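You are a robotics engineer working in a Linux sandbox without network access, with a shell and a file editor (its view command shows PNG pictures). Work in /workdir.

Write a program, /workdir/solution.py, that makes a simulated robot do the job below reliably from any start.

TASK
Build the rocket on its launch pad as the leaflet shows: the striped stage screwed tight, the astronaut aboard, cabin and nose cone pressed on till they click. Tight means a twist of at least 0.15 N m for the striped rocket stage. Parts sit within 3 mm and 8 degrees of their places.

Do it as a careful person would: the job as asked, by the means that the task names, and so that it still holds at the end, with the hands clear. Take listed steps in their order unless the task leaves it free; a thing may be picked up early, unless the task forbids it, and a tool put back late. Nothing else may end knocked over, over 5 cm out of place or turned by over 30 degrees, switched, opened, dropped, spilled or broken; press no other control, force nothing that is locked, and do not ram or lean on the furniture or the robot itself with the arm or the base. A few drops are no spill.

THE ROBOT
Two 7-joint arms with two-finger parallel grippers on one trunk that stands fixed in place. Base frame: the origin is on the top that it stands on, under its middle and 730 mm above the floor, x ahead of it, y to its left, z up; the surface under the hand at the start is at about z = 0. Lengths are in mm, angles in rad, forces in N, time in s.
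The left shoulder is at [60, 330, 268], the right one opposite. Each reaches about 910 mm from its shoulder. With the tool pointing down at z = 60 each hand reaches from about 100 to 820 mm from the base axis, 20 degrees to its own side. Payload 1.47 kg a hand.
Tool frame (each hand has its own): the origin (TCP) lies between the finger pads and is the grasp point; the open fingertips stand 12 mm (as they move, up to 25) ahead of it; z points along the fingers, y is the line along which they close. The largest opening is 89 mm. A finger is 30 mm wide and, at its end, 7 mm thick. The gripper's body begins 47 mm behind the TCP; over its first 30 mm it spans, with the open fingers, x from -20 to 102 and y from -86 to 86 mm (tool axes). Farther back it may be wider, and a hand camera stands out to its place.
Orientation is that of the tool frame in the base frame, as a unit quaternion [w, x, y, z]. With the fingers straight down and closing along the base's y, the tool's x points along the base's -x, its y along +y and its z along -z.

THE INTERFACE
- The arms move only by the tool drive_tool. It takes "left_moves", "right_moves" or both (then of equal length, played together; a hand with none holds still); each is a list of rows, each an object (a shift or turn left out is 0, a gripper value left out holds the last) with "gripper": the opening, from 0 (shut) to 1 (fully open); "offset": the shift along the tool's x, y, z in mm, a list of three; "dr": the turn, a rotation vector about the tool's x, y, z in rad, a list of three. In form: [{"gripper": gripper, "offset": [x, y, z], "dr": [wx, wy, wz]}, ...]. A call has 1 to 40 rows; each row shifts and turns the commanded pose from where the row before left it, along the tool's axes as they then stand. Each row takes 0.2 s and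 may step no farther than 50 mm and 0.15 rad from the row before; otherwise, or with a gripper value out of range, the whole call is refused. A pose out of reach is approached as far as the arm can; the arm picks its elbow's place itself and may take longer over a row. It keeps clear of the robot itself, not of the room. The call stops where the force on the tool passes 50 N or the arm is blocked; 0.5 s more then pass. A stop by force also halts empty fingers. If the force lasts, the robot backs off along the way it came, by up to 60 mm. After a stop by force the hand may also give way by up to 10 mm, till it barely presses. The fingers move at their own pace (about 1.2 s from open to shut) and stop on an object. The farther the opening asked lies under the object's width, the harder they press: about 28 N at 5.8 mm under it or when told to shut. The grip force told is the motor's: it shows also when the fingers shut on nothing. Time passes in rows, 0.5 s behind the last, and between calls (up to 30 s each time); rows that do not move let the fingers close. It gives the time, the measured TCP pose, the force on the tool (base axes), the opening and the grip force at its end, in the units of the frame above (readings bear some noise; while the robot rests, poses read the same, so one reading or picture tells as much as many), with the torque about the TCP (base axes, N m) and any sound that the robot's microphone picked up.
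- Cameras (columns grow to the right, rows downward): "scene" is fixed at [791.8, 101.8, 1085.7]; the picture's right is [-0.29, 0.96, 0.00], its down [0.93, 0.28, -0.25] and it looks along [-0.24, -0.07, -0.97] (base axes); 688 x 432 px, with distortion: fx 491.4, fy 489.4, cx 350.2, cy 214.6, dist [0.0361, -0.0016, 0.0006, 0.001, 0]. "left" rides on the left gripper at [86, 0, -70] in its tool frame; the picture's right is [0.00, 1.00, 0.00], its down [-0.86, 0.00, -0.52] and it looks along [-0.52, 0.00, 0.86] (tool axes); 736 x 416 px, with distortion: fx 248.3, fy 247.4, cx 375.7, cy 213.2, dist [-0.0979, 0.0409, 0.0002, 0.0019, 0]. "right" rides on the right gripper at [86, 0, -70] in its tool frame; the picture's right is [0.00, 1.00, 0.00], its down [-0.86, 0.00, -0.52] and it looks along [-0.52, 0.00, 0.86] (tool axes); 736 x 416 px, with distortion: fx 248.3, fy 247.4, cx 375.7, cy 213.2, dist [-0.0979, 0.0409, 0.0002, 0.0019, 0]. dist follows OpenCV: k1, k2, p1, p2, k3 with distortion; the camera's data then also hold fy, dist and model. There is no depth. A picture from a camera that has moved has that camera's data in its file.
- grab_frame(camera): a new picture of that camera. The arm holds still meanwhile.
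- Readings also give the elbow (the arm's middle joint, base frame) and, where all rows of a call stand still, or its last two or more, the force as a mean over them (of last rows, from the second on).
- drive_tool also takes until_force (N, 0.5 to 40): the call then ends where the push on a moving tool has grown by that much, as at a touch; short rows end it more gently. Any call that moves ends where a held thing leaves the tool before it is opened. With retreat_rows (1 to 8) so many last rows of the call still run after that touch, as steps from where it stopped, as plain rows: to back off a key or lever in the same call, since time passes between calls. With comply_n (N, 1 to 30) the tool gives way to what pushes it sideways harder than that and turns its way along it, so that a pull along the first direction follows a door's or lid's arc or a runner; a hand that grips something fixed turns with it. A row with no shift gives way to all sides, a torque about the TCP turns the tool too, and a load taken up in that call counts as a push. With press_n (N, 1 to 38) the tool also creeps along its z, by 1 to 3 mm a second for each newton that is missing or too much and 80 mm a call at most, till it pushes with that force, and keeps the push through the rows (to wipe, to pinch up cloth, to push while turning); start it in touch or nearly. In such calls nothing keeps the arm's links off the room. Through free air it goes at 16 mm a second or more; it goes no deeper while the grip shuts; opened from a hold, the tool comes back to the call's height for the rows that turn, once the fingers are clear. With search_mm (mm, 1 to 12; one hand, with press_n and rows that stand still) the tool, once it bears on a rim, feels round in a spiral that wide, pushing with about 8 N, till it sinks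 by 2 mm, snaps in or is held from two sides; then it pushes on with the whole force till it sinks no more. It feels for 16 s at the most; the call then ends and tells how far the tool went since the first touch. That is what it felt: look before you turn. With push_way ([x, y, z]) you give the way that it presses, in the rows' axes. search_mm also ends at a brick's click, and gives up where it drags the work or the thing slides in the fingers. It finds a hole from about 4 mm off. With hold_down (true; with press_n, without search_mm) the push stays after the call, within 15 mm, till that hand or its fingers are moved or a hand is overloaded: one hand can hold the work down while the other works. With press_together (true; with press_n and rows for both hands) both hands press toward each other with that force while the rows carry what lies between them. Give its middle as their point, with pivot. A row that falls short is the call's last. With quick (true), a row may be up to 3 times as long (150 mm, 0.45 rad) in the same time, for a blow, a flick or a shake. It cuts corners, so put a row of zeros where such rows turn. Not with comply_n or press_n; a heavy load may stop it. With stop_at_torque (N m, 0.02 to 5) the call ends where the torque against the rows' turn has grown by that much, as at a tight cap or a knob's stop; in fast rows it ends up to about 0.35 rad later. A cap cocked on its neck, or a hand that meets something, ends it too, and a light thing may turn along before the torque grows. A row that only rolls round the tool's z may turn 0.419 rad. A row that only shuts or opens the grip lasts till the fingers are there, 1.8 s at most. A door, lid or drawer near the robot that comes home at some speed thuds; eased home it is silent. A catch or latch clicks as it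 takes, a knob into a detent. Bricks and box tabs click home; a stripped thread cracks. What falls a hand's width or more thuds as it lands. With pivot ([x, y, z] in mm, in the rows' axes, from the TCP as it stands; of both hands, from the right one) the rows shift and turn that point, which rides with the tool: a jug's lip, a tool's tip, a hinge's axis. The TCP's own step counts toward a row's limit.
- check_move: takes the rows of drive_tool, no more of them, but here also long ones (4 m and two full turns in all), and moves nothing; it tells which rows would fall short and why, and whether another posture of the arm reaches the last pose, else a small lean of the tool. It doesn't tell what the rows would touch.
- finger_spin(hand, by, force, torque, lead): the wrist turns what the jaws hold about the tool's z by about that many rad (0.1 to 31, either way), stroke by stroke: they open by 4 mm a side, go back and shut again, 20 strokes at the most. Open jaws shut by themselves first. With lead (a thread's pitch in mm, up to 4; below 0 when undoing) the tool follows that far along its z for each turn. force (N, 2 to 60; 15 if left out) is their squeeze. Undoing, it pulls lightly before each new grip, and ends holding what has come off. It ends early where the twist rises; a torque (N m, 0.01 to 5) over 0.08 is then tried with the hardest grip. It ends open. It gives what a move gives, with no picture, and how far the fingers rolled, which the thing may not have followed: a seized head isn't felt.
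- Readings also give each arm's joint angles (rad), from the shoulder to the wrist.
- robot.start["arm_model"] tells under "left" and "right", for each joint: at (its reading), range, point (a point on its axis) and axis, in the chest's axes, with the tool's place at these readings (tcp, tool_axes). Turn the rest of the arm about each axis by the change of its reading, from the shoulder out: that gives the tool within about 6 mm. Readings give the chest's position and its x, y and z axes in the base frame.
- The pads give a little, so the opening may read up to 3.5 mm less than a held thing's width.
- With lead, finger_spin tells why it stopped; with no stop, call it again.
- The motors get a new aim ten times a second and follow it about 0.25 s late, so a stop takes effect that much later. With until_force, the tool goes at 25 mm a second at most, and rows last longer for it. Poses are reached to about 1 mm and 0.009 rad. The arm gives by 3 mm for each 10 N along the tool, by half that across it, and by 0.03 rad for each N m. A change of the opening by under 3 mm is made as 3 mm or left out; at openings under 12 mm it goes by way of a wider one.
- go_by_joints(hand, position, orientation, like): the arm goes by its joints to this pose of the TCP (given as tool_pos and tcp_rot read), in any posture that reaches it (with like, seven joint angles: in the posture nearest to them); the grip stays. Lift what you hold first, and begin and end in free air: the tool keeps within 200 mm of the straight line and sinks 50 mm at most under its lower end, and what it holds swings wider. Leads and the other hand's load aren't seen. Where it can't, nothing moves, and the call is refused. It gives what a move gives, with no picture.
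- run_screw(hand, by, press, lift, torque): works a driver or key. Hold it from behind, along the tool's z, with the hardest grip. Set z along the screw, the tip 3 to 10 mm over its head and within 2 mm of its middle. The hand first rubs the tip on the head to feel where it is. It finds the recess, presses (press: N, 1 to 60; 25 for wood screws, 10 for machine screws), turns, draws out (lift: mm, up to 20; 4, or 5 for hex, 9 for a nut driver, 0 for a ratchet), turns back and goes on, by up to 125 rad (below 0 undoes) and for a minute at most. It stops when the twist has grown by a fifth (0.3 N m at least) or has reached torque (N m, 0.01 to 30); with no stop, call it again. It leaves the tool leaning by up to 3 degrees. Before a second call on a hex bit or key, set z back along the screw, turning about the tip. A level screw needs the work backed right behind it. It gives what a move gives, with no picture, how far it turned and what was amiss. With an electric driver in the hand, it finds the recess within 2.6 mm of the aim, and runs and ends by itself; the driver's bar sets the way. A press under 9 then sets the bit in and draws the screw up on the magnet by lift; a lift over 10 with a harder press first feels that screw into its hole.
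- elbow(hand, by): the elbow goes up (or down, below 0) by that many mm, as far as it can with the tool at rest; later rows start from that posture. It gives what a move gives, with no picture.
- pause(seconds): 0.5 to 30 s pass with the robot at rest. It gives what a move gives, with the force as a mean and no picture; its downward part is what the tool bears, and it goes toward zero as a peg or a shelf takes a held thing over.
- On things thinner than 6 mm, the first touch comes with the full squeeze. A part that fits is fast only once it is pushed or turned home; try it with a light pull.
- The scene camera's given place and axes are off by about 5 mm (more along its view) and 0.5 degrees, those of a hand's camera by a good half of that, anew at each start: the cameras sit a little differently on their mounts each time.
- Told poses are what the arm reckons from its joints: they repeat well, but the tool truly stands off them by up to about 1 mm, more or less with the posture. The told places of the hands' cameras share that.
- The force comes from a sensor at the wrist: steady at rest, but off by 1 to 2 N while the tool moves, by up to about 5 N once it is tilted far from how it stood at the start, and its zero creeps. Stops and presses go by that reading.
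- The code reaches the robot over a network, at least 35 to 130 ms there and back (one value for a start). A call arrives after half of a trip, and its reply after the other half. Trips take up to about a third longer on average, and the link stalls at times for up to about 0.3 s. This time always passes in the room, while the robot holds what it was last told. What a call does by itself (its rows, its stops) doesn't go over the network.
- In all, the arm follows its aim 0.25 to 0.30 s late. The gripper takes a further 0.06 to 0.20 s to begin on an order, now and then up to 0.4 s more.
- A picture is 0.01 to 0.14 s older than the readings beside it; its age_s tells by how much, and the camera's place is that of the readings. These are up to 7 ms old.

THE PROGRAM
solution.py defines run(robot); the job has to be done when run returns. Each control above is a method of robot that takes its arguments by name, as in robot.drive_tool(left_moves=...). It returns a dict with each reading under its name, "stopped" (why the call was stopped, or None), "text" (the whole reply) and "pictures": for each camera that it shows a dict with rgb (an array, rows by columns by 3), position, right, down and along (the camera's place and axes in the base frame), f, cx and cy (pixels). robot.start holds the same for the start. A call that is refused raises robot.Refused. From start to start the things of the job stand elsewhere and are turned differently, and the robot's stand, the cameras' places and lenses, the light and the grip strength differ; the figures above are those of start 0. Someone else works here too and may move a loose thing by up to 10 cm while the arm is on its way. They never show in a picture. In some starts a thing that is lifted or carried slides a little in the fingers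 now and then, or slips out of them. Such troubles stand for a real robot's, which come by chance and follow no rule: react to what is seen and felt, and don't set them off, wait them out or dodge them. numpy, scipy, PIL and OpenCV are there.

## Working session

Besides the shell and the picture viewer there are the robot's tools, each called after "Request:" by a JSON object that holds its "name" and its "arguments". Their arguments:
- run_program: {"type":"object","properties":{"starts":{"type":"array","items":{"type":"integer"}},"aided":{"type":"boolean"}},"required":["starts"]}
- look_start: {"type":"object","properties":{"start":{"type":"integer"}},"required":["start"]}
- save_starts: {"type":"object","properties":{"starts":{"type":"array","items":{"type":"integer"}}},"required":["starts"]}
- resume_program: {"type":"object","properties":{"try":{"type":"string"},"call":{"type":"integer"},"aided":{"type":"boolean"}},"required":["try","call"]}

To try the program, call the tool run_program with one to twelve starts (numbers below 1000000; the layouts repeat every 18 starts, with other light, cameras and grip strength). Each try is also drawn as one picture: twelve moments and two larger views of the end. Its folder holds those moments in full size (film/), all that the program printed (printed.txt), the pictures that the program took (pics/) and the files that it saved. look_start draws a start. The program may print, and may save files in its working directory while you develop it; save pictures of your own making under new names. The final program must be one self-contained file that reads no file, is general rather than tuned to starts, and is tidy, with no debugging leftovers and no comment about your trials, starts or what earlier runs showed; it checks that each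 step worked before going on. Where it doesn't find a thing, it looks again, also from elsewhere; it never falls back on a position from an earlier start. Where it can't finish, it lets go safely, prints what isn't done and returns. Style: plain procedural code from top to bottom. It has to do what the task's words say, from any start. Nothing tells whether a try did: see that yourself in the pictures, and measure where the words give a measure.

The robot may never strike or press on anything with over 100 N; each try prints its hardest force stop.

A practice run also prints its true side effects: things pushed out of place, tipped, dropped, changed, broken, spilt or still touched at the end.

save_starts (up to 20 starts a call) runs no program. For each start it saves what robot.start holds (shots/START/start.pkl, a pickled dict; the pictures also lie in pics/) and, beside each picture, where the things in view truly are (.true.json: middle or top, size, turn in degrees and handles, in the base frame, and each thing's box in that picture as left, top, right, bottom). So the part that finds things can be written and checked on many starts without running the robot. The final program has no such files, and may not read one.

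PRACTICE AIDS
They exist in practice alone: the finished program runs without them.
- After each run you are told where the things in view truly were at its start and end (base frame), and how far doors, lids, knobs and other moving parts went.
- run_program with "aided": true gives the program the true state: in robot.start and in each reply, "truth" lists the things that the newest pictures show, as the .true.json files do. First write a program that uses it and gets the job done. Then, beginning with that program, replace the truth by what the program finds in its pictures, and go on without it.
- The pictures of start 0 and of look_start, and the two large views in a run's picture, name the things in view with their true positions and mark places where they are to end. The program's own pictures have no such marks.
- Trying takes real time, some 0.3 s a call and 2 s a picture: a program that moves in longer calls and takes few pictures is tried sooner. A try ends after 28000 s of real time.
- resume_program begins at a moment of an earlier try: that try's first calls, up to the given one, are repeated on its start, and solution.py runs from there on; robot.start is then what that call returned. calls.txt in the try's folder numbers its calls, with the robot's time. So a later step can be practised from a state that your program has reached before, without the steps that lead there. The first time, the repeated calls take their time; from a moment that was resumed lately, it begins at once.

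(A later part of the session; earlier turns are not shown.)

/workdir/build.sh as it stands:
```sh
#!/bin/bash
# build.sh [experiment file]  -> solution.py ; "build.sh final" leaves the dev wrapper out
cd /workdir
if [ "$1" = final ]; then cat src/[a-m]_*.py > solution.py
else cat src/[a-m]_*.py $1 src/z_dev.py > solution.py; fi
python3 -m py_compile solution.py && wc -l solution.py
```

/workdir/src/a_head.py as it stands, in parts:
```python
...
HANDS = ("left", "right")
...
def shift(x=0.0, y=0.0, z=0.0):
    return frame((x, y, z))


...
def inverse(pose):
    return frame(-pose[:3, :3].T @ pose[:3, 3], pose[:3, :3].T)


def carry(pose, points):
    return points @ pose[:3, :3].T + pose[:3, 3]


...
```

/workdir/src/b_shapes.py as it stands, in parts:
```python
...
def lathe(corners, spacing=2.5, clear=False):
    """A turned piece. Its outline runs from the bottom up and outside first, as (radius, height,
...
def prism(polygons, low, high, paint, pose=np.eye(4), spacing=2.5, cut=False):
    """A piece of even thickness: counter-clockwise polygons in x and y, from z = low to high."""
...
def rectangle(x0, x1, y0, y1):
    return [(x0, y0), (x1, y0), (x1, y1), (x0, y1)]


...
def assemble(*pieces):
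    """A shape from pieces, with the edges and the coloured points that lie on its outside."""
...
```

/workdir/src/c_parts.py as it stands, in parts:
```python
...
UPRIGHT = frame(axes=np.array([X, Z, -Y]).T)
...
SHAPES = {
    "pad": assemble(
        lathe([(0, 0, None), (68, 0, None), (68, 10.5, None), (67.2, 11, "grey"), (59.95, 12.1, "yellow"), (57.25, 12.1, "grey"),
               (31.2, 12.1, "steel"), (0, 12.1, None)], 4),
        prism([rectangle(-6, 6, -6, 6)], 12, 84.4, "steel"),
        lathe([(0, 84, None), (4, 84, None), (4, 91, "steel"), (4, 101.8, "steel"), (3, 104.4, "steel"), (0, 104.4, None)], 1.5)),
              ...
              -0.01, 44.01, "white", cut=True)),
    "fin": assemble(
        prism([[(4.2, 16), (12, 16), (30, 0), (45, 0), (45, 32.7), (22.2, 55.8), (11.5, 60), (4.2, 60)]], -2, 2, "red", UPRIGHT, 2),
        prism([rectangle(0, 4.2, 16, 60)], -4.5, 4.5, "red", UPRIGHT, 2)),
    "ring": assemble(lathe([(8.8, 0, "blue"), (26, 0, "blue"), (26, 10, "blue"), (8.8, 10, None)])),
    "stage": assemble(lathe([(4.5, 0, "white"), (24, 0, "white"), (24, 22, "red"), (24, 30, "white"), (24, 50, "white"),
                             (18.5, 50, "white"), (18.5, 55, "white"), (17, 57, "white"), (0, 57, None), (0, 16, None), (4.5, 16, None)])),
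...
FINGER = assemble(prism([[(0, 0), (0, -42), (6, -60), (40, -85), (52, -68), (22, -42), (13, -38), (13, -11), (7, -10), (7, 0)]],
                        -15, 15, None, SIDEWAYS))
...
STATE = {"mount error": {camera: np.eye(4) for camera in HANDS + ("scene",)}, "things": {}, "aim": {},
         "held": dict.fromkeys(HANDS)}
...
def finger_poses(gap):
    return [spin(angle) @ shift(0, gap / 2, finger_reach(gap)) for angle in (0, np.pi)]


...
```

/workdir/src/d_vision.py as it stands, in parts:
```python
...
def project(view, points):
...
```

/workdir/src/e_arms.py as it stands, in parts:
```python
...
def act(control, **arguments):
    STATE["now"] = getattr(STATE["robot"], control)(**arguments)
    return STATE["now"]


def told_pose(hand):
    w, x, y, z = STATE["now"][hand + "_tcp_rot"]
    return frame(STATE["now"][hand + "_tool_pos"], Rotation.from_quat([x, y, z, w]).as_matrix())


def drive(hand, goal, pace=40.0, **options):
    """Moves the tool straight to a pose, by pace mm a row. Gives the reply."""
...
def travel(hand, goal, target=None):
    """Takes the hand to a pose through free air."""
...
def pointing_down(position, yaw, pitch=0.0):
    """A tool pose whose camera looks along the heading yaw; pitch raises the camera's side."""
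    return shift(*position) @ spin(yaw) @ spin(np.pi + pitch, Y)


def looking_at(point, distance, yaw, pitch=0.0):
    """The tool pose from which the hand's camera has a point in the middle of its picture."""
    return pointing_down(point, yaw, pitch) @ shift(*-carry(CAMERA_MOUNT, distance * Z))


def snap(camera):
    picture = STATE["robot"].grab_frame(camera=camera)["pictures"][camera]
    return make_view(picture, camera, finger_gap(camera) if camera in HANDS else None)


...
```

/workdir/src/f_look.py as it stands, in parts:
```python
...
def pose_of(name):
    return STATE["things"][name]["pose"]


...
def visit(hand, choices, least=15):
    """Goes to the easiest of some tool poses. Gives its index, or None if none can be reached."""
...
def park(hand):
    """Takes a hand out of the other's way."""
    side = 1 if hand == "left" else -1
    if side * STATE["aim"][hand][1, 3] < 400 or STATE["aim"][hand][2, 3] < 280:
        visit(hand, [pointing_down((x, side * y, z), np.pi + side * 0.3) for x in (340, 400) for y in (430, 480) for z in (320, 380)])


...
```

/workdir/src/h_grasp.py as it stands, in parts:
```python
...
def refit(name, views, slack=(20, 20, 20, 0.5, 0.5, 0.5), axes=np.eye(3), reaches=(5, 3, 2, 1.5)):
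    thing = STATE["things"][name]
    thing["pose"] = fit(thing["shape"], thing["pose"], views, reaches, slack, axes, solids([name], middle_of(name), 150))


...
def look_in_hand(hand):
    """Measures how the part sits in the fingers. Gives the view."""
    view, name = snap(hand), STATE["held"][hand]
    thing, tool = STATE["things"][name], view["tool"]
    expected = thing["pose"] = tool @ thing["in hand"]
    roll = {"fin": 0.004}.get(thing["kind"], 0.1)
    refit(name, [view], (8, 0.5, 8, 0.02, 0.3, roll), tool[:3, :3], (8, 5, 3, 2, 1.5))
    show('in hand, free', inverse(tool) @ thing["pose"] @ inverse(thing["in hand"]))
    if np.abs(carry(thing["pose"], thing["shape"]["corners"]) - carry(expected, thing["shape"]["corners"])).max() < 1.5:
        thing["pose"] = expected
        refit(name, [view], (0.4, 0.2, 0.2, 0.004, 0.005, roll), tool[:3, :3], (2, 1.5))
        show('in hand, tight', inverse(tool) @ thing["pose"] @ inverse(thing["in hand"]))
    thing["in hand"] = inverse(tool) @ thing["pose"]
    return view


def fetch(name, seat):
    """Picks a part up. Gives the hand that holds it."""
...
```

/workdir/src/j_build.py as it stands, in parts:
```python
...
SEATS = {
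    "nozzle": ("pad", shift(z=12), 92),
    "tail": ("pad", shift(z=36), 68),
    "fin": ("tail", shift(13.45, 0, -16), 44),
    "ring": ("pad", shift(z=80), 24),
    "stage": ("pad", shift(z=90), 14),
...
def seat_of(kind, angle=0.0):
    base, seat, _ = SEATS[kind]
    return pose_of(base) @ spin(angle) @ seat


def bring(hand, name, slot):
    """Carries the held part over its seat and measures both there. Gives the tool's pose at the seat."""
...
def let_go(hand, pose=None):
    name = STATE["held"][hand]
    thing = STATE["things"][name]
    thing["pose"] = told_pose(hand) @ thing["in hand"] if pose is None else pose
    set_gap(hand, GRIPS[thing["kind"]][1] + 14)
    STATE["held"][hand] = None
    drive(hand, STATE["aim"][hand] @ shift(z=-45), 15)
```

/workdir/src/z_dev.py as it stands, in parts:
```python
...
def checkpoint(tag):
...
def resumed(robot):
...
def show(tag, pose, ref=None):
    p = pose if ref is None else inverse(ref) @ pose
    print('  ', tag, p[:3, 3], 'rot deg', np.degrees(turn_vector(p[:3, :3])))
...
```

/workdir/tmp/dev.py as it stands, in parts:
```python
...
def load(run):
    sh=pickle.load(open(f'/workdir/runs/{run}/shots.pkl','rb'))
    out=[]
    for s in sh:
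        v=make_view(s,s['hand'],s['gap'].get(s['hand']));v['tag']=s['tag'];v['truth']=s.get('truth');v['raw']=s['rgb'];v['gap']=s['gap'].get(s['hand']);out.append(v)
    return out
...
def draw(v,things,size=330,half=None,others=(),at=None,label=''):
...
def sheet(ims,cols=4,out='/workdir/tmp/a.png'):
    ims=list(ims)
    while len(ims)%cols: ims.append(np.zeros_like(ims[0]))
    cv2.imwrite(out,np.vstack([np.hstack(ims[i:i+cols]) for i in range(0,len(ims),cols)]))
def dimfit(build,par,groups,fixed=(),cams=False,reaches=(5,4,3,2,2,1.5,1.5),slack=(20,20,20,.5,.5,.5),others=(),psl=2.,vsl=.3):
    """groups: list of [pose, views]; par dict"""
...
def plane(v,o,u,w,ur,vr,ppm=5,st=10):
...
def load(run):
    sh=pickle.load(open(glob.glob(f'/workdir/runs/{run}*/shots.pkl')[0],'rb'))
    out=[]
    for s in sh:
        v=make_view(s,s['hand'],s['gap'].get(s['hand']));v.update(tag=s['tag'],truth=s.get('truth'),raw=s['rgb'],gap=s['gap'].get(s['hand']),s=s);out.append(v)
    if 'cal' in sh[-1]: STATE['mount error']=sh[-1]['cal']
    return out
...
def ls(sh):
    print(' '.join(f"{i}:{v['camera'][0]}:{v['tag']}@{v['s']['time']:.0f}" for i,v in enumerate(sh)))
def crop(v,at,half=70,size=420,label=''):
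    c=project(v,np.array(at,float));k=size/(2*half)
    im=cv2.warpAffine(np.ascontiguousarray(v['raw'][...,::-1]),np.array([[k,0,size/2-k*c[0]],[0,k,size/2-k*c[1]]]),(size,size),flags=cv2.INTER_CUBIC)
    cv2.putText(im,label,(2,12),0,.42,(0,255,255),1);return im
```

View /workdir/tmp/a.png

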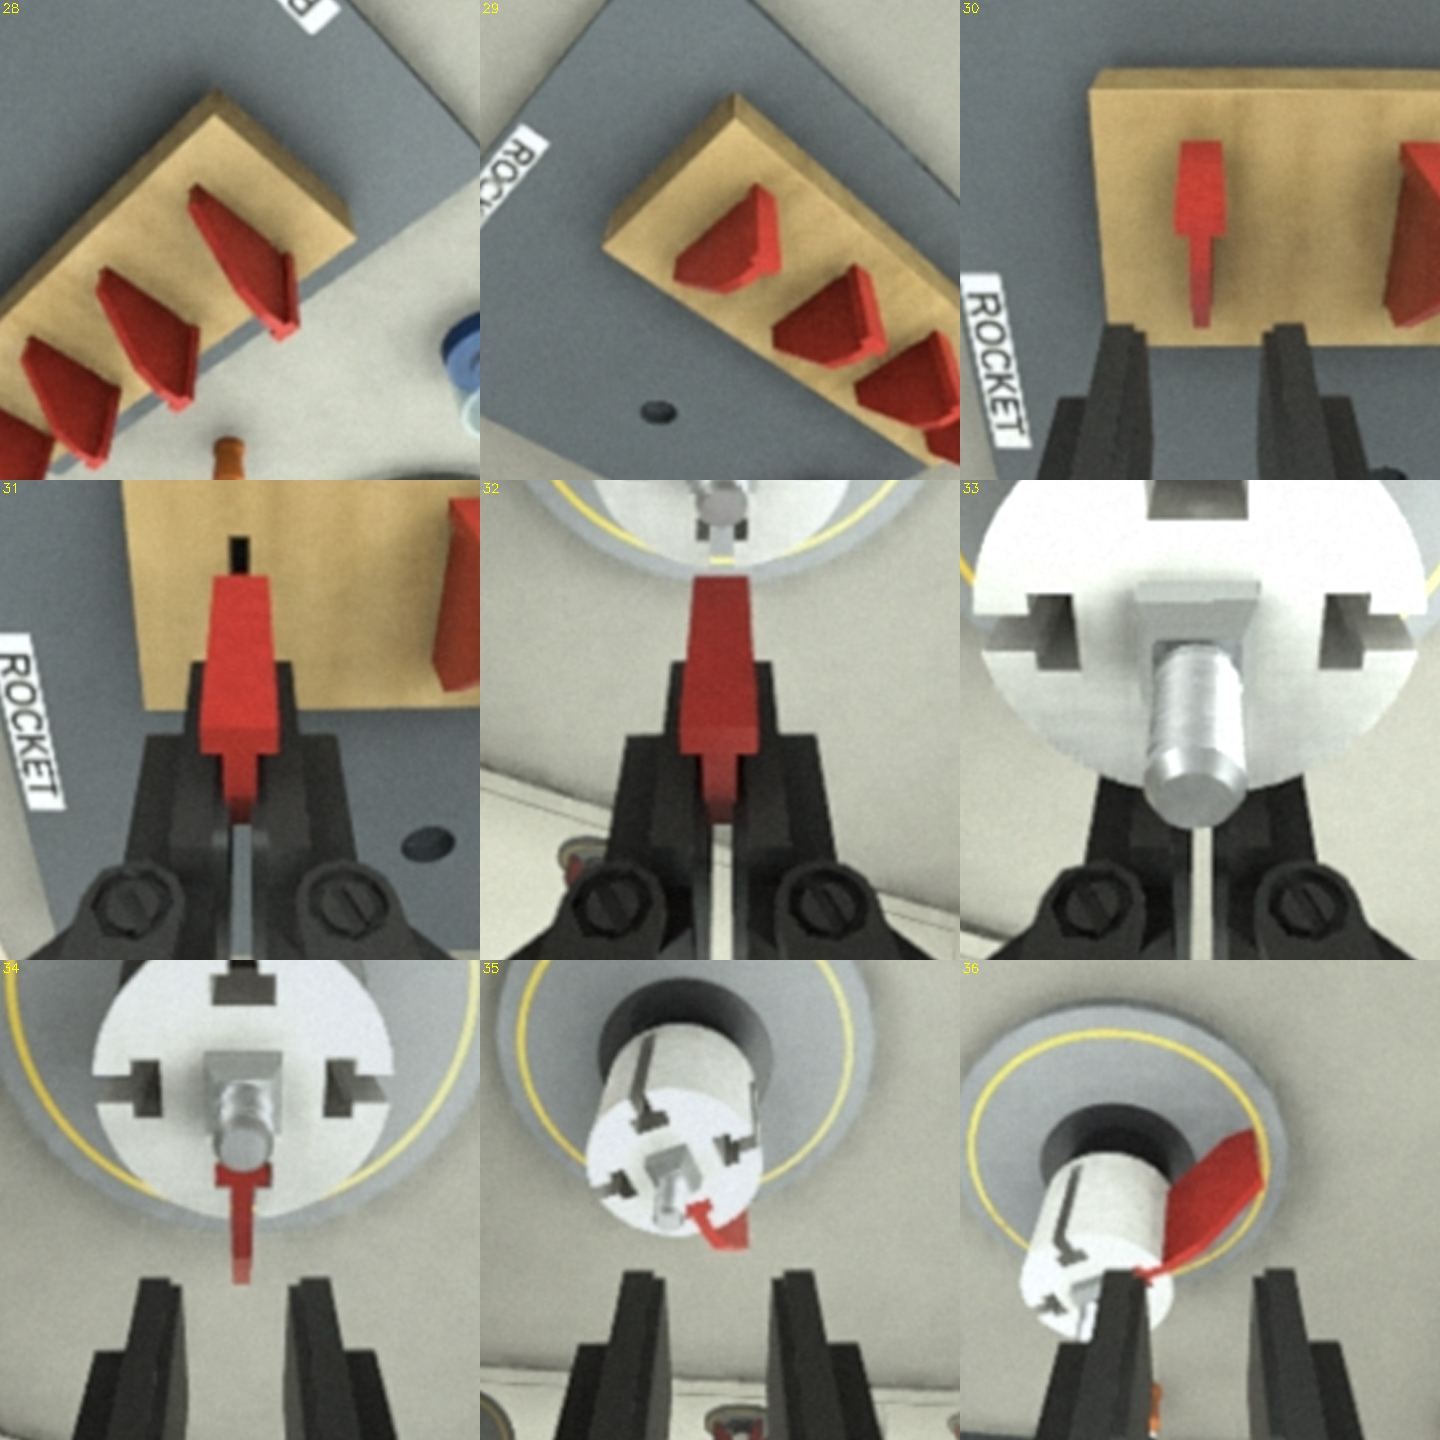

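```bash
cd /workdir; cat > src/x3.py <<'E'

def show_off(hand, name):
    other = HANDS[hand == 'left']; side = 1 if hand == 'left' else -1
    thing = STATE['things'][name]
    yaw0 = np.pi
    for dy in (0, 0.9):
        travel(hand, pointing_down((540, side * 120, 330), yaw0 + dy))
        c = carry(STATE['aim'][hand] @ thing['in hand'], thing['shape']['middle'])
        for pitch in (-1.0, -1.5) if dy == 0 else (-1.5,):
            if visit(other, [looking_at(c, d, side * np.pi / 2 + t, pitch) for d in (200, 220) for t in (-.3, 0, .3)], 8) is not None:
                thing['pose'] = told_pose(hand) @ thing['in hand']
                snap(other, 'side ' + name)
    park(other)

def put(name, slot=0.0, off=False):
    global VERBOSE
    thing = STATE['things'][name]; kind = thing['kind']
    hand = fetch(name, seat_of(kind, slot))
    if off: show_off(hand, name)
    goal = bring(hand, name, slot)
    VERBOSE = True
    drive(hand, shift(z=SEATS[kind][2] + 3) @ goal, 6)
    end = shift(z=25 if kind == 'nozzle' else -1.5) @ goal
    r = drive(hand, end, 4, until_force=7)
    show('left over', shift(*(told_pose(hand) - goal)[:3, 3]))
    snap(hand)
    if kind == 'stage':
        STATE['goal'] = goal; STATE['hand'] = hand
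        return
    if (told_pose(hand) - end)[2, 3] > 4:
        drive(hand, STATE['aim'][hand], press_n=10, search_mm=3)
        show('after search', shift(*(told_pose(hand) - goal)[:3, 3]))
        r = drive(hand, shift(z=(end - STATE['aim'][hand])[2, 3]) @ STATE['aim'][hand], 4, until_force=7)
        show('left over', shift(*(told_pose(hand) - goal)[:3, 3]))
    VERBOSE = False
    seat = goal @ thing['in hand']
    let_go(hand, seat)
    snap(hand)

def run(robot):
    at = resumed(robot)
    for name, slot in [('fin 2', np.pi / 2), ('fin 3', np.pi), ('fin 4', -np.pi / 2), ('ring', 0), ('stage', 0)]:
        print('=====', name)
        put(name, slot, name in ('fin 2', 'stage'))
        checkpoint(name)
E
python3 - <<'E'
s=open('/workdir/src/c_parts.py').read()
s=s.replace("[[(4.2, 16), (12, 16), (30, 0)","[[(4.2, 21), (12, 21), (30, 0)").replace("rectangle(0, 4.2, 16, 60)","rectangle(0, 4.2, 21, 60)")
open('/workdir/src/c_parts.py','w').write(s)
s=open('/workdir/src/h_grasp.py').read()
s=s.replace('''    if np.abs(carry(thing["pose"]''','''    if thing["kind"] == "fin":
        thing["pose"] = expected
    elif np.abs(carry(thing["pose"]''')
open('/workdir/src/h_grasp.py','w').write(s)
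E
./build.sh src/x3.py; tail -3 runs/008_start0/calls.txt | cut -c1-200
```

```text
999 solution.py
112 145.6 s go_by_joints
113 145.7 s grab_frame
114 146.9 s pause
```

Request:
{"name": "resume_program", "arguments": {"try": "008_start0", "call": 114, "aided": true}}

```text
start 0: the program ran to its end; ended at 323 s after 140 calls; force stops 0; side effects: rocket tank is still touched; picture: runs/009_start0/film.png
truly, at the start (base frame, mm): launch pad middle [457.0, 16.0, 52.0], turned 115.0 degrees; rocket nozzle middle [441.0, -149.0, 12.0], turned -55.0 degrees; slotted tail section middle [431.0, -313.0, 34.0], turned -164.0 degrees; locking ring middle [534.0, -254.0, 17.0], turned 102.0 degrees; rocket fin middle [587.0, 275.0, 43.0], turned 85.0 degrees; rocket fin middle [537.0, 279.0, 43.0], turned 85.0 degrees; rocket fin middle [488.0, 283.0, 43.0], turned 85.0 degrees; rocket fin middle [438.0, 287.0, 43.0], turned 85.0 degrees; astronaut figure middle [451.0, 170.0, 23.0], turned -25.0 degrees; striped rocket stage middle [647.0, -34.0, 29.0], turned 164.0 degrees; rocket cabin middle [592.0, 122.0, 20.0], turned 91.0 degrees; nose cone middle [398.0, 404.0, 31.0], turned -147.0 degrees; toy rocket leaflet middle [174.0, 6.0, 133.0], turned 89.0 degrees; hull board middle [491.0, -296.0, 6.0], turned 88.0 degrees; fin board middle [527.0, 341.0, 17.0], turned 85.0 degrees
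truly, at the end (base frame, mm): launch pad middle [457.0, 16.0, 53.0], turned 116.0 degrees; rocket nozzle middle [457.0, 16.0, 24.0], turned -66.0 degrees; slotted tail section middle [457.0, 16.0, 58.0], turned -155.0 degrees; locking ring middle [457.0, 16.0, 85.0], turned 111.0 degrees; rocket fin middle [472.0, -16.0, 49.0], turned -65.0 degrees; rocket fin middle [489.0, 32.0, 49.0], turned 26.0 degrees; rocket fin middle [442.0, 48.0, 49.0], turned 115.0 degrees; astronaut figure middle [451.0, 170.0, 23.0], turned -25.0 degrees; striped rocket stage middle [457.0, 16.0, 124.0], turned -176.0 degrees; rocket cabin middle [592.0, 122.0, 20.0], turned 91.0 degrees; nose cone middle [396.0, 404.0, 31.0], turned -148.0 degrees; toy rocket leaflet middle [174.0, 6.0, 133.0], turned 89.0 degrees; fin board middle [525.0, 341.0, 17.0], turned 85.0 degrees; hull board middle [491.0, -296.0, 6.0], turned 88.0 degrees; green test lead middle [381.0, 590.0, 3.0]; green lead plug middle [281.0, 552.0, 7.0], turned 90.0 degrees
ime 223.5 call 61
===== fin 4
   seen fin 4 [433.29 264.13  13.03] rot deg [-1.27  1.41 85.1 ]
   grasp cost 3.2428005724829907
   close [ 0.34  0.17 -0.44] rot deg [-0.16 -0.63 -0.05]
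   gripped fin 4 4.0 [0.4, 0.4, 0.6] 25.2
   in hand, free [ 2.12  0.36 -4.76] rot deg [ 0.07 -2.46 -0.  ]
   in hand, free [ 2.03  0.35 -2.97] rot deg [-0.14  0.65 -0.  ]
   base tail [-0.03 -0.29  0.03] rot deg [-0.01  0.    0.27]
   . 248.3 drive_tool left  [437.8, 54.9, 119.9] F [0.3, 0.0, 0.1] gap 4.0 
   . 251.5 drive_tool left {'until_force': 7} [438.4, 54.7, 71.6] F [0.6, -0.3, 0.4] gap 4.0 
   left over [ 0.5   0.13 -1.01] rot deg [0. 0. 0.]
== checkpoint fin 4 time 255.5 call 86
===== ring
   seen ring [ 533.51 -253.85   11.72] rot deg [  0.06   0.23 106.32]
   grasp cost 3.4910540988949545
   close [ 0.05  0.14 -0.09] rot deg [ 0.08 -0.03 -0.62]
   gripped ring 51.2 [0.3, -0.8, 0.3] 27.5
   in hand, free [-1.14  0.15 -0.65] rot deg [-0.03 -0.11  0.01]
   in hand, tight [-0.39 -0.07 -0.07] rot deg [-0.    0.   -0.17]
   in hand, free [-0.97  0.22 -0.26] rot deg [-0.05 -0.28  0.01]
   in hand, tight [-0.92  0.16 -0.25] rot deg [ 0.01 -0.07 -0.23]
   base pad [-0.2  -0.19 -0.02] rot deg [ 0.   -0.   -0.01]
   . 282.1 drive_tool right  [456.7, 16.9, 131.4] F [0.3, -0.9, 0.0] gap 51.2 
   . 284.4 drive_tool right {'until_force': 7} [456.7, 17.3, 103.8] F [-0.6, -1.6, 2.8] gap 51.2 
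   left over [-0.1   0.31 -0.18] rot deg [0. 0. 0.]
== checkpoint ring time 288.3 call 112
===== stage
   seen stage [646.33 -33.74   0.45] rot deg [  0.5    0.13 164.08]
   grasp cost 0.20998321854902455
   close [-0.2   0.01 -0.21] rot deg [-0.04  0.15 -1.61]
   gripped stage 48.0 [0.4, -0.7, 0.2] 27.2
   in hand, free [-0.87  0.12  1.02] rot deg [-0.12  0.57  0.  ]
   in hand, tight [-0.12  0.1  -0.06] rot deg [-0.04  0.1  -0.12]
   in hand, free [-0.92  0.05  1.23] rot deg [-0.05  0.72 -0.01]
   base pad [0.21 0.06 0.  ] rot deg [-0.    0.    0.01]
   . 320.2 drive_tool right  [456.9, 17.0, 155.4] F [0.4, -0.8, -0.7] gap 48.0 
   . 322.0 drive_tool right {'until_force': 7} [456.9, 15.8, 142.2] F [-0.3, -2.3, 0.0] gap 48.0 stopped in row 5 (right hand): the force on the tool changed by as much as was asked; the commanded pose now lies on the row's line, as far along as the tool got
   left over [ 0.01 -1.02  4.13] rot deg [0. 0. 0.]
   . 323.2 pause right {'seconds': 0.5} [457.0, 16.6, 142.6] F [-0.3, -3.3, 0.7] gap 48.0 
== checkpoint stage time 323.2 call 140
real 212 cpu 8 pictures 39
```

```bash
cd /workdir; head -42 runs/009_start0/printed.txt | cut -c1-220; cat > tmp/t9.py <<'E'
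exec(open('/workdir/tmp/dev.py').read())
sh=load('009');ls(sh)
ims=[]
for v in sh:
    if v['tag'].startswith('side'):
        n=v['tag'][5:];p=v['s']['things'][n]
        if n!='stage': ims.append(plane(v,p[:3,3],p[:3,0],p[:3,2],(-15,61),(-8,68),6,5))
        else: ims.append(crop(v,carry(p,SHAPES['stage']['middle']),55,456))
sheet(ims,3)
E
python3 tmp/t9.py
```

```text
===== fin 2
   seen fin 2 [534.19 255.39  13.01] rot deg [-1.01  1.57 85.11]
   grasp cost 4.303112437359328
   close [ 0.24  0.19 -0.54] rot deg [-0.29 -0.4   0.04]
   gripped fin 2 4.0 [1.6, -0.3, 0.3] 25.4
   in hand, free [ 1.74  0.37 -5.17] rot deg [ 0.07 -2.46 -0.  ]
   in hand, free [ 1.53  0.34 -5.04] rot deg [-0.   -2.8  -0.02]
   base tail [ 0.26  0.09 -0.04] rot deg [-0.    0.01  0.23]
   . 184.0 drive_tool left  [474.3, -22.5, 119.4] F [0.3, 0.1, -0.3] gap 4.0 
   . 187.2 drive_tool left {'until_force': 7} [474.0, -22.0, 71.1] F [0.2, 0.2, -0.1] gap 4.0 
   left over [-0.15  0.61 -1.41] rot deg [0. 0. 0.]
== checkpoint fin 2 time 191.2 call 34
===== fin 3
   seen fin 3 [483.57 259.64  13.3 ] rot deg [-1.02  1.6  84.99]
   grasp cost 3.5919443122606673
   close [ 0.5   0.16 -0.77] rot deg [-0.41 -0.77  0.06]
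   gripped fin 3 4.0 [0.1, -0.3, 0.0] 26.1
   in hand, free [ 1.39  0.35 -5.29] rot deg [ 0.09 -2.33 -0.  ]
   in hand, free [ 1.23  0.34 -2.92] rot deg [-0.15  0.91  0.01]
   base tail [-0.41  0.47 -0.04] rot deg [-0.    0.01 -0.11]
   . 216.3 drive_tool left  [494.6, 34.4, 119.2] F [0.5, -0.3, -0.1] gap 4.0 
   . 219.5 drive_tool left {'until_force': 7} [494.7, 34.1, 71.7] F [0.5, -0.6, 0.4] gap 4.0 
   left over [ 0.24 -0.07 -0.9 ] rot deg [0. 0. 0.]
== checkpoint fin 3 time 223.5 call 61
===== fin 4
   seen fin 4 [433.29 264.13  13.03] rot deg [-1.27  1.41 85.1 ]
   grasp cost 3.2428005724829907
   close [ 0.34  0.17 -0.44] rot deg [-0.16 -0.63 -0.05]
   gripped fin 4 4.0 [0.4, 0.4, 0.6] 25.2
   in hand, free [ 2.12  0.36 -4.76] rot deg [ 0.07 -2.46 -0.  ]
   in hand, free [ 2.03  0.35 -2.97] rot deg [-0.14  0.65 -0.  ]
   base tail [-0.03 -0.29  0.03] rot deg [-0.01  0.    0.27]
   . 248.3 drive_tool left  [437.8, 54.9, 119.9] F [0.3, 0.0, 0.1] gap 4.0 
   . 251.5 drive_tool left {'until_force': 7} [438.4, 54.7, 71.6] F [0.6, -0.3, 0.4] gap 4.0 
   left over [ 0.5   0.13 -1.01] rot deg [0. 0. 0.]
== checkpoint fin 4 time 255.5 call 86
===== ring
   seen ring [ 533.51 -253.85   11.72] rot deg [  0.06   0.23 106.32]
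   grasp cost 3.4910540988949545
   close [ 0.05  0.14 -0.09] rot deg [ 0.08 -0.03 -0.62]
   gripped ring 51.2 [0.3, -0.8, 0.3] 27.5
   in hand, free [-1.14  0.15 -0.65] rot deg [-0.03 -0.11  0.01]
0:l:inspect@151 1:l:inspect@154 2:l:fetch@159 3:l:look_in_hand@164 4:r:side fin 2@172 5:r:side fin 2@173 6:r:side fin 2@176 7:l:look_in_hand@183 8:l:put@187 9:l:put@190 10:l:inspect@198 11:l:inspect@200 12:l:fetch@206 13:l:look_in_hand@211 14:l:look_in_hand@215 15:l:put@220 16:l:put@222 17:l:inspect@229 18:l:inspect@232 19:l:fetch@237 20:l:look_in_hand@242 21:l:look_in_hand@247 22:l:put@252 23:l:put@254 24:r:inspect@261 25:r:inspect@264 26:r:fetch@269 27:r:look_in_hand@275 28:r:look_in_hand@281 29:r:put@284 30:r:put@287 31:r:inspect@292 32:r:inspect@295 33:r:fetch@300 34:r:look_in_hand@306 35:l:side stage@311 36:l:side stage@314 37:r:look_in_hand@319 38:r:put@322
```

View /workdir/tmp/a.png

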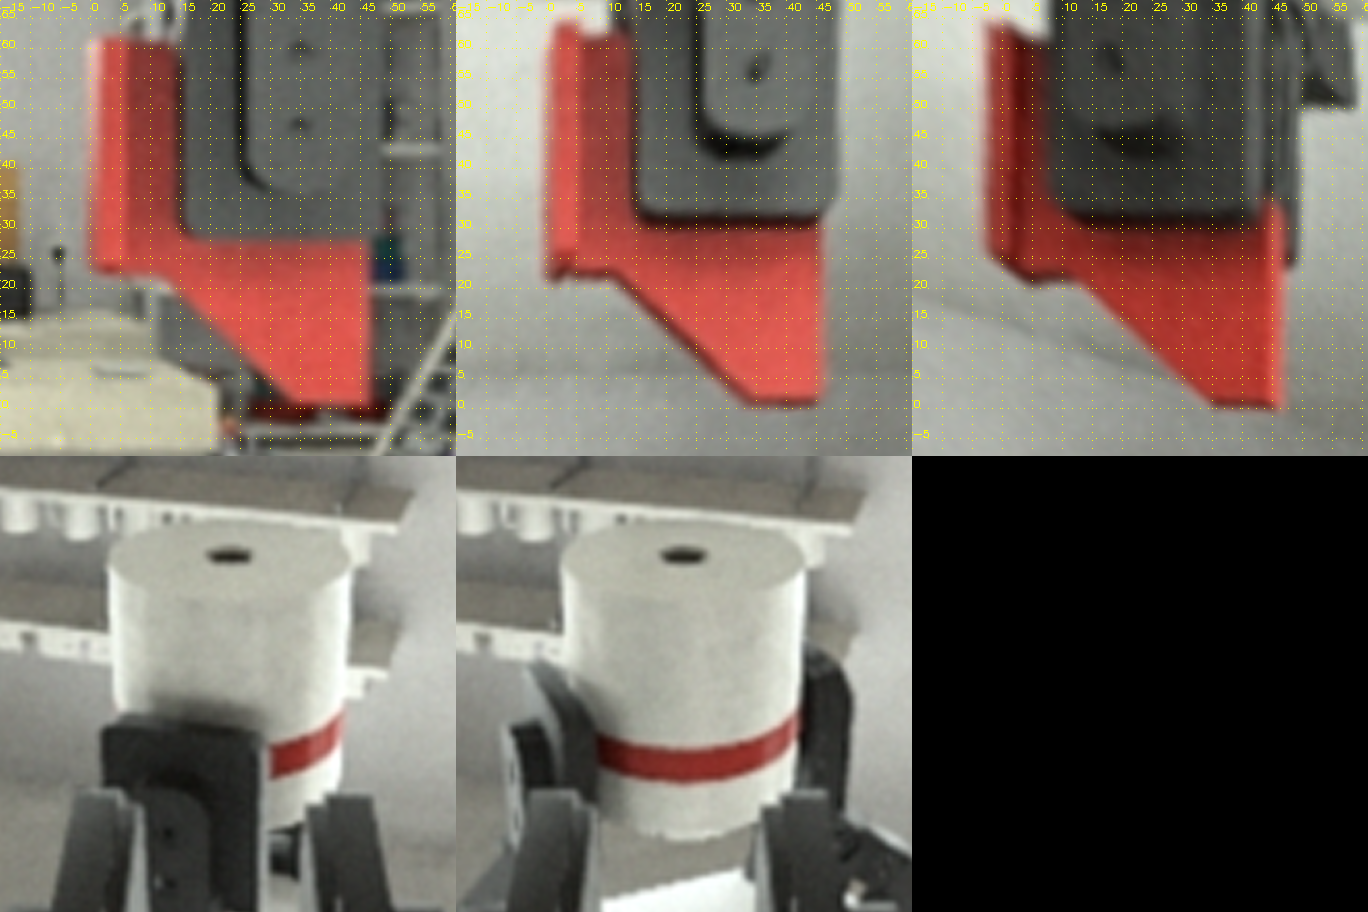

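```bash
cd /workdir; cat > tmp/t10.py <<'E'
exec(open('/workdir/tmp/dev.py').read())
s8=load('008');sh=load('009')
def fin(rb,rt,rw,rd,x1,z1,x2,W,z3,x4,z4,x5,H,t):
    return assemble(prism([[(rd,rb),(x1,z1),(x2,0),(W,0),(W,z3),(x4,z4),(x5,H),(rd,H)]],-t,t,'red',UPRIGHT,1.5),prism([rectangle(0,rd,rb,rt)],-rw,rw,'red',UPRIGHT,1.5))
def blk(v):
    h='left';T=v['s']['aim'][h];v['blockers']=v['blockers']+[(FINGER,T@p,-1.5) for p in finger_poses(v['s']['gap'][h])];return v
side=[blk(sh[i]) for i in (4,5,6)]
def inhand(i,j,n):
    # copy of view j moved so that its tool equals that of view i
    v=dict(sh[j]);D=sh[i]['s']['aim']['left']@inverse(sh[j]['s']['aim']['left']);v['told']=D@v['told'];v['blockers']=[(a,D@b,c) for a,b,c in v['blockers']];return v
G=[[sh[4]['s']['things']['fin 2'],[side[0],side[1],inhand(4,6,0),inhand(4,3,0),inhand(4,7,0)]]]
par=dict(rb=22,rt=60,rw=4.5,rd=4.2,x1=12,z1=21.5,x2=33,W=45,z3=32.7,x4=22.2,z4=55.8,x5=11.5,H=60,t=2)
rack=[(SHAPES['fin board'],sh[0]['s']['things']['fin board'],-1.0)]
for n,ii in (('fin 2',(0,1,2)),('fin 3',(10,11,12)),('fin 4',(17,18,19))):
    G.append([sh[ii[2]]['s']['things'][n],[sh[i] for i in ii]])
s=dimfit(fin,par,G,others=rack,vsl=.5,reaches=(4,3,2,2,1.5,1.5,1.5))
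print('in hand',inverse(sh[4]['s']['aim']['left'])@G[0][0],'\n',inverse(sh[4]['s']['aim']['left'])@sh[4]['s']['things']['fin 2'])
ims=[draw(v,[(s,g[0])],400,others=rack) for g in G[:2] for v in g[1]]
def stage(R,a,b,H,rb,hb,rc,Ht,rh):
    return assemble(lathe([(rh,0,'white'),(R,0,'white'),(R,a,'red'),(R,b,'white'),(R,H,'white'),(rb,H,'white'),(rb,hb,'white'),(rc,Ht,'white'),(0,Ht,None),(0,16,None),(rh,16,None)]))
def inh(i,j,h):
    v=dict(sh[j]);T=v['s']['aim'][h]
    if v['camera']!=h: v['blockers']=v['blockers']+[(FINGER,T@p,-1.5) for p in finger_poses(v['s']['gap'][h])]
    D=sh[i]['s']['aim'][h]@inverse(T);v['told']=D@v['told'];v['blockers']=[(a,D@b,c) for a,b,c in v['blockers']];return v
G=[[sh[33]['s']['things']['stage'],[sh[31],sh[32],sh[33]]],[sh[35]['s']['things']['stage'],[inh(35,j,'right') for j in (34,35,36,37)]]]
s=dimfit(stage,dict(R=24,a=34,b=41,H=50,rb=18.5,hb=55,rc=17,Ht=57,rh=4.5),G,vsl=.5)
ims+=[draw(v,[(s,g[0])],400) for g in G for v in g[1]]
sheet(ims,4)
E
python3 tmp/t10.py
```

```text
{'rb': 21.16, 'rt': 58.44, 'rw': 4.65, 'rd': 4.1, 'x1': 11.93, 'z1': 19.85, 'x2': 33.5, 'W': 44.64, 'z3': 30.96, 'x4': 21.78, 'z4': 54.01, 'x5': 10.94, 'H': 58.42, 't': 2.0} mad px 0.306 view shifts rms [0.13 0.08 0.07]
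  pose [568.67 120.35 279.01] axis [-0.02 -0.01  1.  ] yaw -179.2
  pose [534.05 255.75  14.46] axis [0.01 0.03 1.  ] yaw 85.3
  pose [483.4  260.11  14.64] axis [0.   0.02 1.  ] yaw 85.1
  pose [433.24 264.33  14.88] axis [0.   0.03 1.  ] yaw 85.1
in hand [[-1.    0.02 -0.01 28.87]
 [ 0.02  1.    0.01 -0.53]
 [ 0.01  0.01 -1.   51.1 ]
 [ 0.    0.    0.    1.  ]] 
 [[-1.   -0.   -0.   29.  ]
 [ 0.    1.    0.   -0.  ]
 [-0.   -0.   -1.   52.76]
 [ 0.    0.    0.    1.  ]]
{'R': 24.0, 'a': 37.75, 'b': 37.88, 'H': 49.93, 'rb': 16.94, 'hb': 57.55, 'rc': 17.21, 'Ht': 56.59, 'rh': 4.33} mad px 0.379 view shifts rms [0.1  0.09 0.14]
  pose [646.4  -33.78   0.31] axis [ 0. -0.  1.] yaw 163.7
  pose [ 540.39 -120.04  283.19] axis [-0.01 -0.    1.  ] yaw 149.1
```

View /workdir/tmp/a.png

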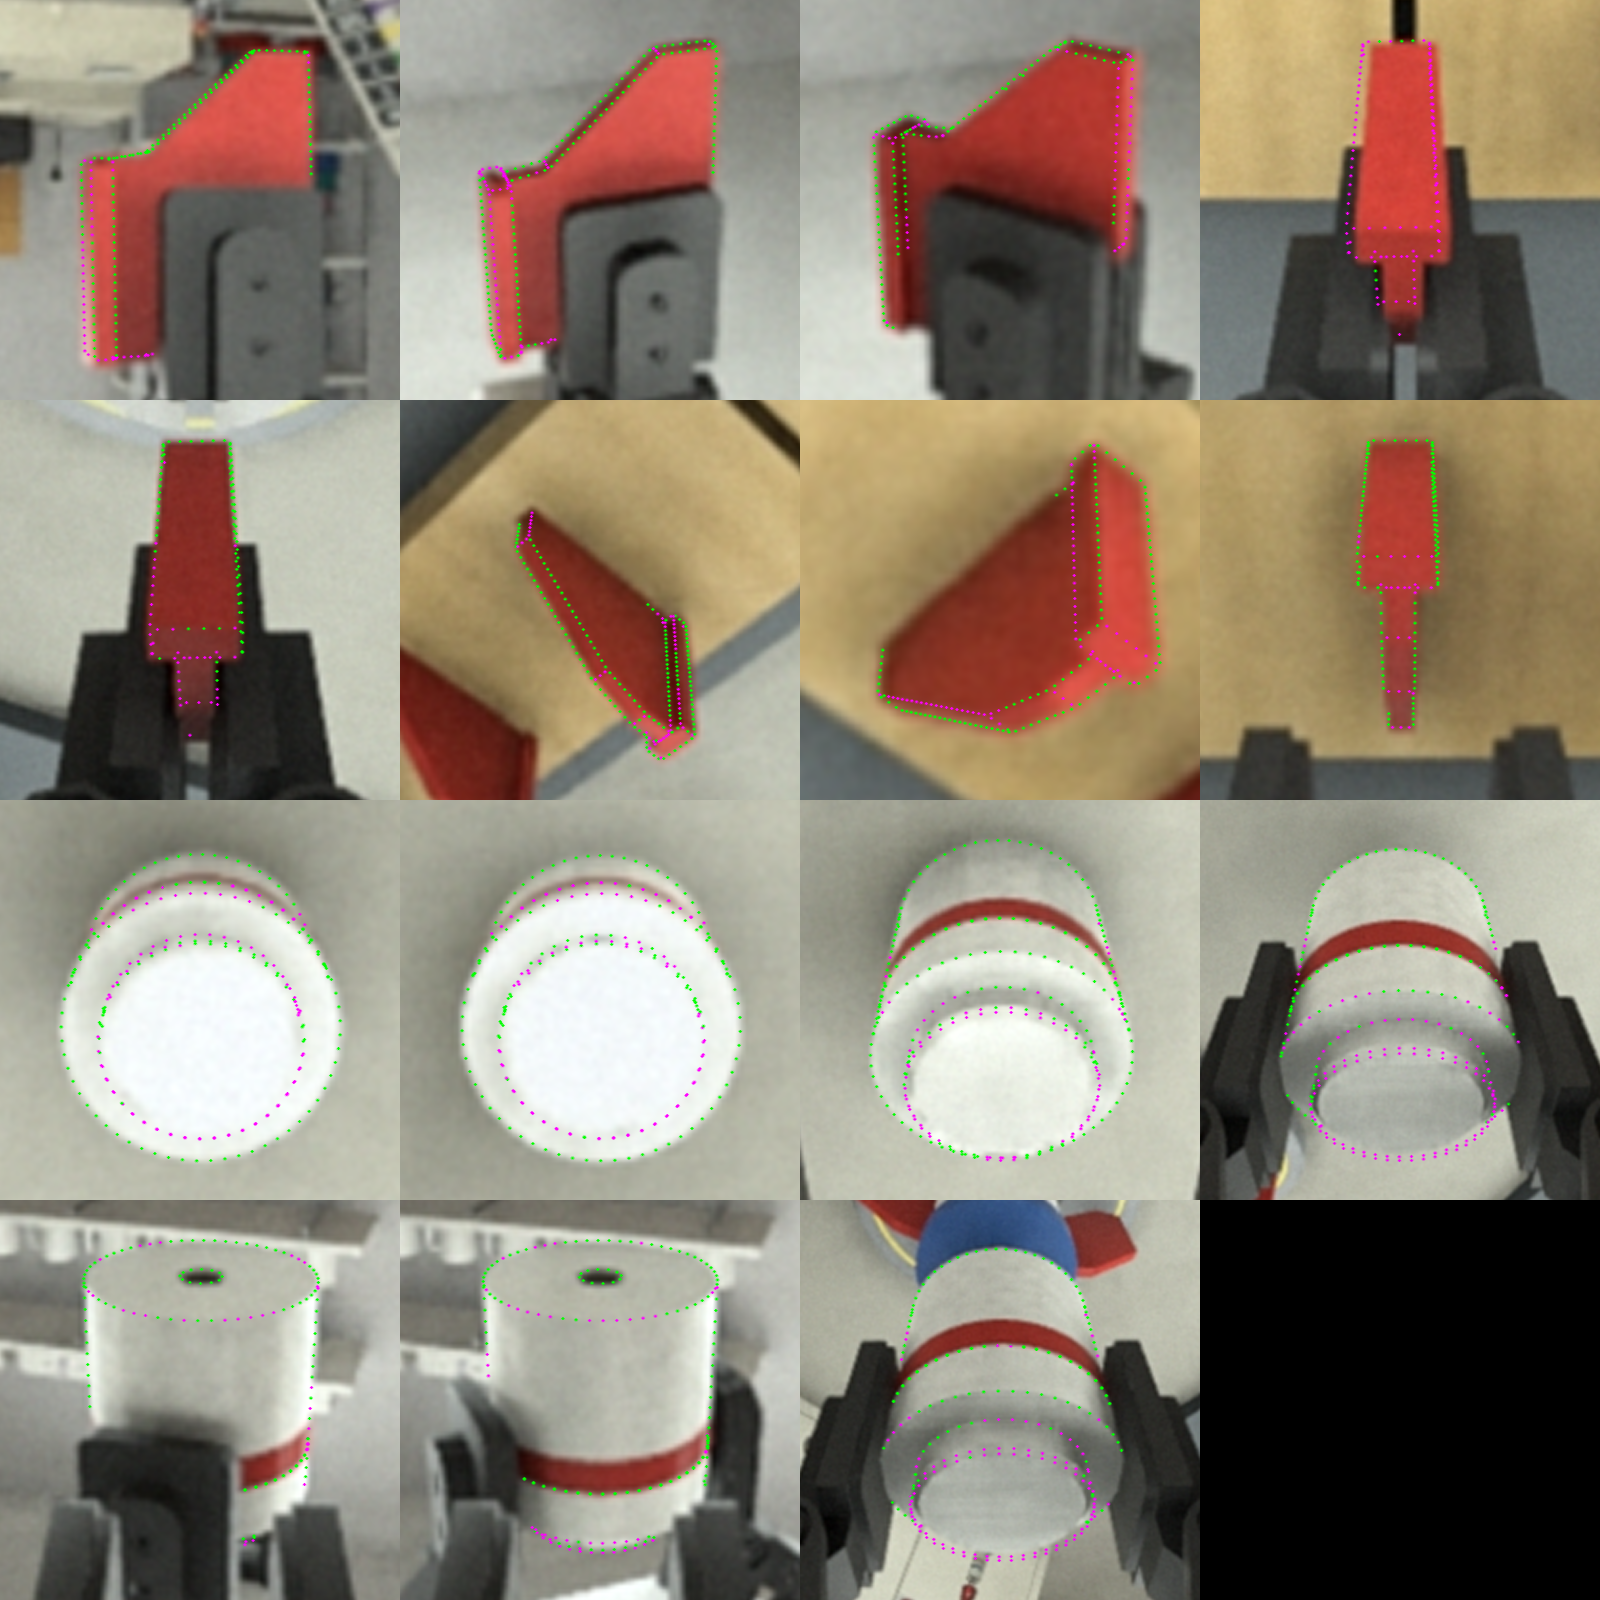

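```bash
cd /workdir; python3 - <<'E'
s=open('tmp/t10.py').read()
s=s.replace("v=dict(sh[j]);D=sh[i]['s']['aim']['left']@inverse(sh[j]['s']['aim']['left'])","v=dict(sh[j]);D=sh[i]['s']['aim']['left']@inverse(v['tool'] if v['camera']=='left' else sh[j]['s']['aim']['left'])")
s=s.replace("s=dimfit(fin,par,G,others=rack,vsl=.5,","s=dimfit(fin,par,G,fixed=('H','rt','W'),others=rack,vsl=.5,")
s=s.replace("a=34,b=41,H=50,rb=18.5,hb=55,rc=17,Ht=57,rh=4.5),G,vsl=.5)","a=31,b=38,H=50,rb=17,hb=55.5,rc=15.5,Ht=57,rh=4.5),G,vsl=.5,fixed=('Ht',),reaches=(2,2,1.5,1.5,1,1))")
s+='''
v=sh[7];c=project(v,carry(v['tool'],np.array([29,0,15.])))
print(c);r=int(c[1]);x=int(c[0])
print(v['raw'][r,x-18:x+18].T)
print(v['raw'][r-45:r-20,x].T)
'''
open('tmp/t10.py','w').write(s)
E
python3 tmp/t10.py
```

```text
{'rb': 22.5, 'rt': 60.0, 'rw': 4.64, 'rd': 4.16, 'x1': 12.28, 'z1': 20.16, 'x2': 34.02, 'W': 45.0, 'z3': 32.26, 'x4': 21.98, 'z4': 55.57, 'x5': 11.4, 'H': 60.0, 't': 2.0} mad px 0.309 view shifts rms [0.1  0.17 0.08]
  pose [568.42 119.77 278.55] axis [-0.01  0.    1.  ] yaw -179.7
  pose [533.96 255.82  12.66] axis [0.01 0.03 1.  ] yaw 85.3
  pose [483.29 260.04  12.87] axis [0.01 0.02 1.  ] yaw 85.2
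  pose [433.12 264.28  13.04] axis [0.   0.03 1.  ] yaw 85.2
in hand [[-1.    0.01 -0.01 28.62]
 [ 0.01  1.   -0.    0.06]
 [ 0.01 -0.   -1.   51.56]
 [ 0.    0.    0.    1.  ]] 
 [[-1.   -0.   -0.   29.  ]
 [ 0.    1.    0.   -0.  ]
 [-0.   -0.   -1.   52.76]
 [ 0.    0.    0.    1.  ]]
{'R': 24.02, 'a': 29.91, 'b': 37.79, 'H': 50.02, 'rb': 16.91, 'hb': 55.52, 'rc': 15.46, 'Ht': 57.0, 'rh': 4.48} mad px 0.3 view shifts rms [0.09 0.05 0.09]
  pose [646.52 -33.8    0.25] axis [0. 0. 1.] yaw 164.3
  pose [ 540.45 -120.02  283.17] axis [-0.01  0.    1.  ] yaw 146.6
[371.84 222.  ]
[[195 194 194 196 195 196 200 203 161 124 124 134 136 133 134 132 131 133 132 131 131 133 133 134 134 130 130 130 132 121 123 161 190 195 192 191]
 [196 195 198 201 198 198 199 189 125  62  43  47  48  44  46  45  44  45  44  43  43  44  45  46  46  43  43  43  46  44  61 124 177 194 194 194]
 [182 182 181 185 185 184 185 177 115  56  38  39  41  37  38  38  38  40  40  39  39  38  40  40  40  36  35  38  40  36  54 113 164 180 179 180]]
[[147 147 145 141 141 140 140 136 139 141 139 149 171 177 173 174 174 178 176 176 180 182 191 211 224]
 [148 148 146 143 142 141 140 139 139 140 141 153 175 184 182 181 181 184 184 184 187 188 194 212 227]
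 [146 147 144 141 140 139 138 137 138 138 138 151 173 179 178 178 179 181 180 182 184 181 176 178 185]]
```

```bash
cd /workdir; python3 - <<'E'
s=open('/workdir/src/c_parts.py').read()
a=s.index('    "fin": assemble(');b=s.index('    "ring"')
s=s[:a]+'''    "fin": assemble(
        prism([[(4.2, 22.3), (12, 20.6), (34, 0), (45, 0), (45, 32.3), (22, 55.6), (11.4, 60), (4.2, 60)]], -2, 2, "red", UPRIGHT, 2),
        prism([rectangle(0, 4.2, 22.3, 60)], -4.6, 4.6, "red", UPRIGHT, 2)),
'''+s[b:]
a=s.index('    "stage": assemble(');b=s.index('    "cabin"')
s=s[:a]+'''    "stage": assemble(lathe([(4.5, 0, "white"), (24, 0, "white"), (24, 30, "red"), (24, 37.9, "white"), (24, 50, "white"),
                             (17, 50, "white"), (17, 55.5, "white"), (15.5, 57, "white"), (0, 57, None), (0, 16, None), (4.5, 16, None)])),
'''+s[b:]
open('/workdir/src/c_parts.py','w').write(s)
s=open('/workdir/src/j_build.py').read()
s=s.replace("shift(13.45, 0, -16), 44","shift(13.45, 0, -17), 39")
open('/workdir/src/j_build.py','w').write(s)
E
cat > src/x4.py <<'E'

def measure(hand):
    v = snap(hand); t = STATE['things']['stage']
    t['pose'] = pose_of('pad') @ shift(z=(inverse(pose_of('pad')) @ t['pose'])[2, 3])
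    refit('stage', [v], (.2, .2, 5, .002, .002, .01))
    print('   stage z', round(t['pose'][2, 3], 2), [(x['name'][:8], x['centre'], x['yaw']) for x in STATE['truth'] if x['name'][:3] in ('str', 'lau')], 'T', STATE['now'][hand + '_wrist_torque'])

def run(robot):
    global VERBOSE
    at = resumed(robot); VERBOSE = True
    hand = STATE['hand']
    STATE['things']['stage']['pose'] = told_pose(hand) @ STATE['things']['stage']['in hand']
    measure(hand)
    for k in range(5):
        r = act('finger_spin', hand=hand, by=6.28, force=15, torque=0.25, lead=1.25)
        if k == 0: print(r['text'])
        STATE['aim'][hand] = told_pose(hand)
        measure(hand)
E
./build.sh src/x4.py; tail -2 runs/009_start0/calls.txt
```

```text
972 solution.py
253 322.1 s grab_frame
254 323.2 s pause
```

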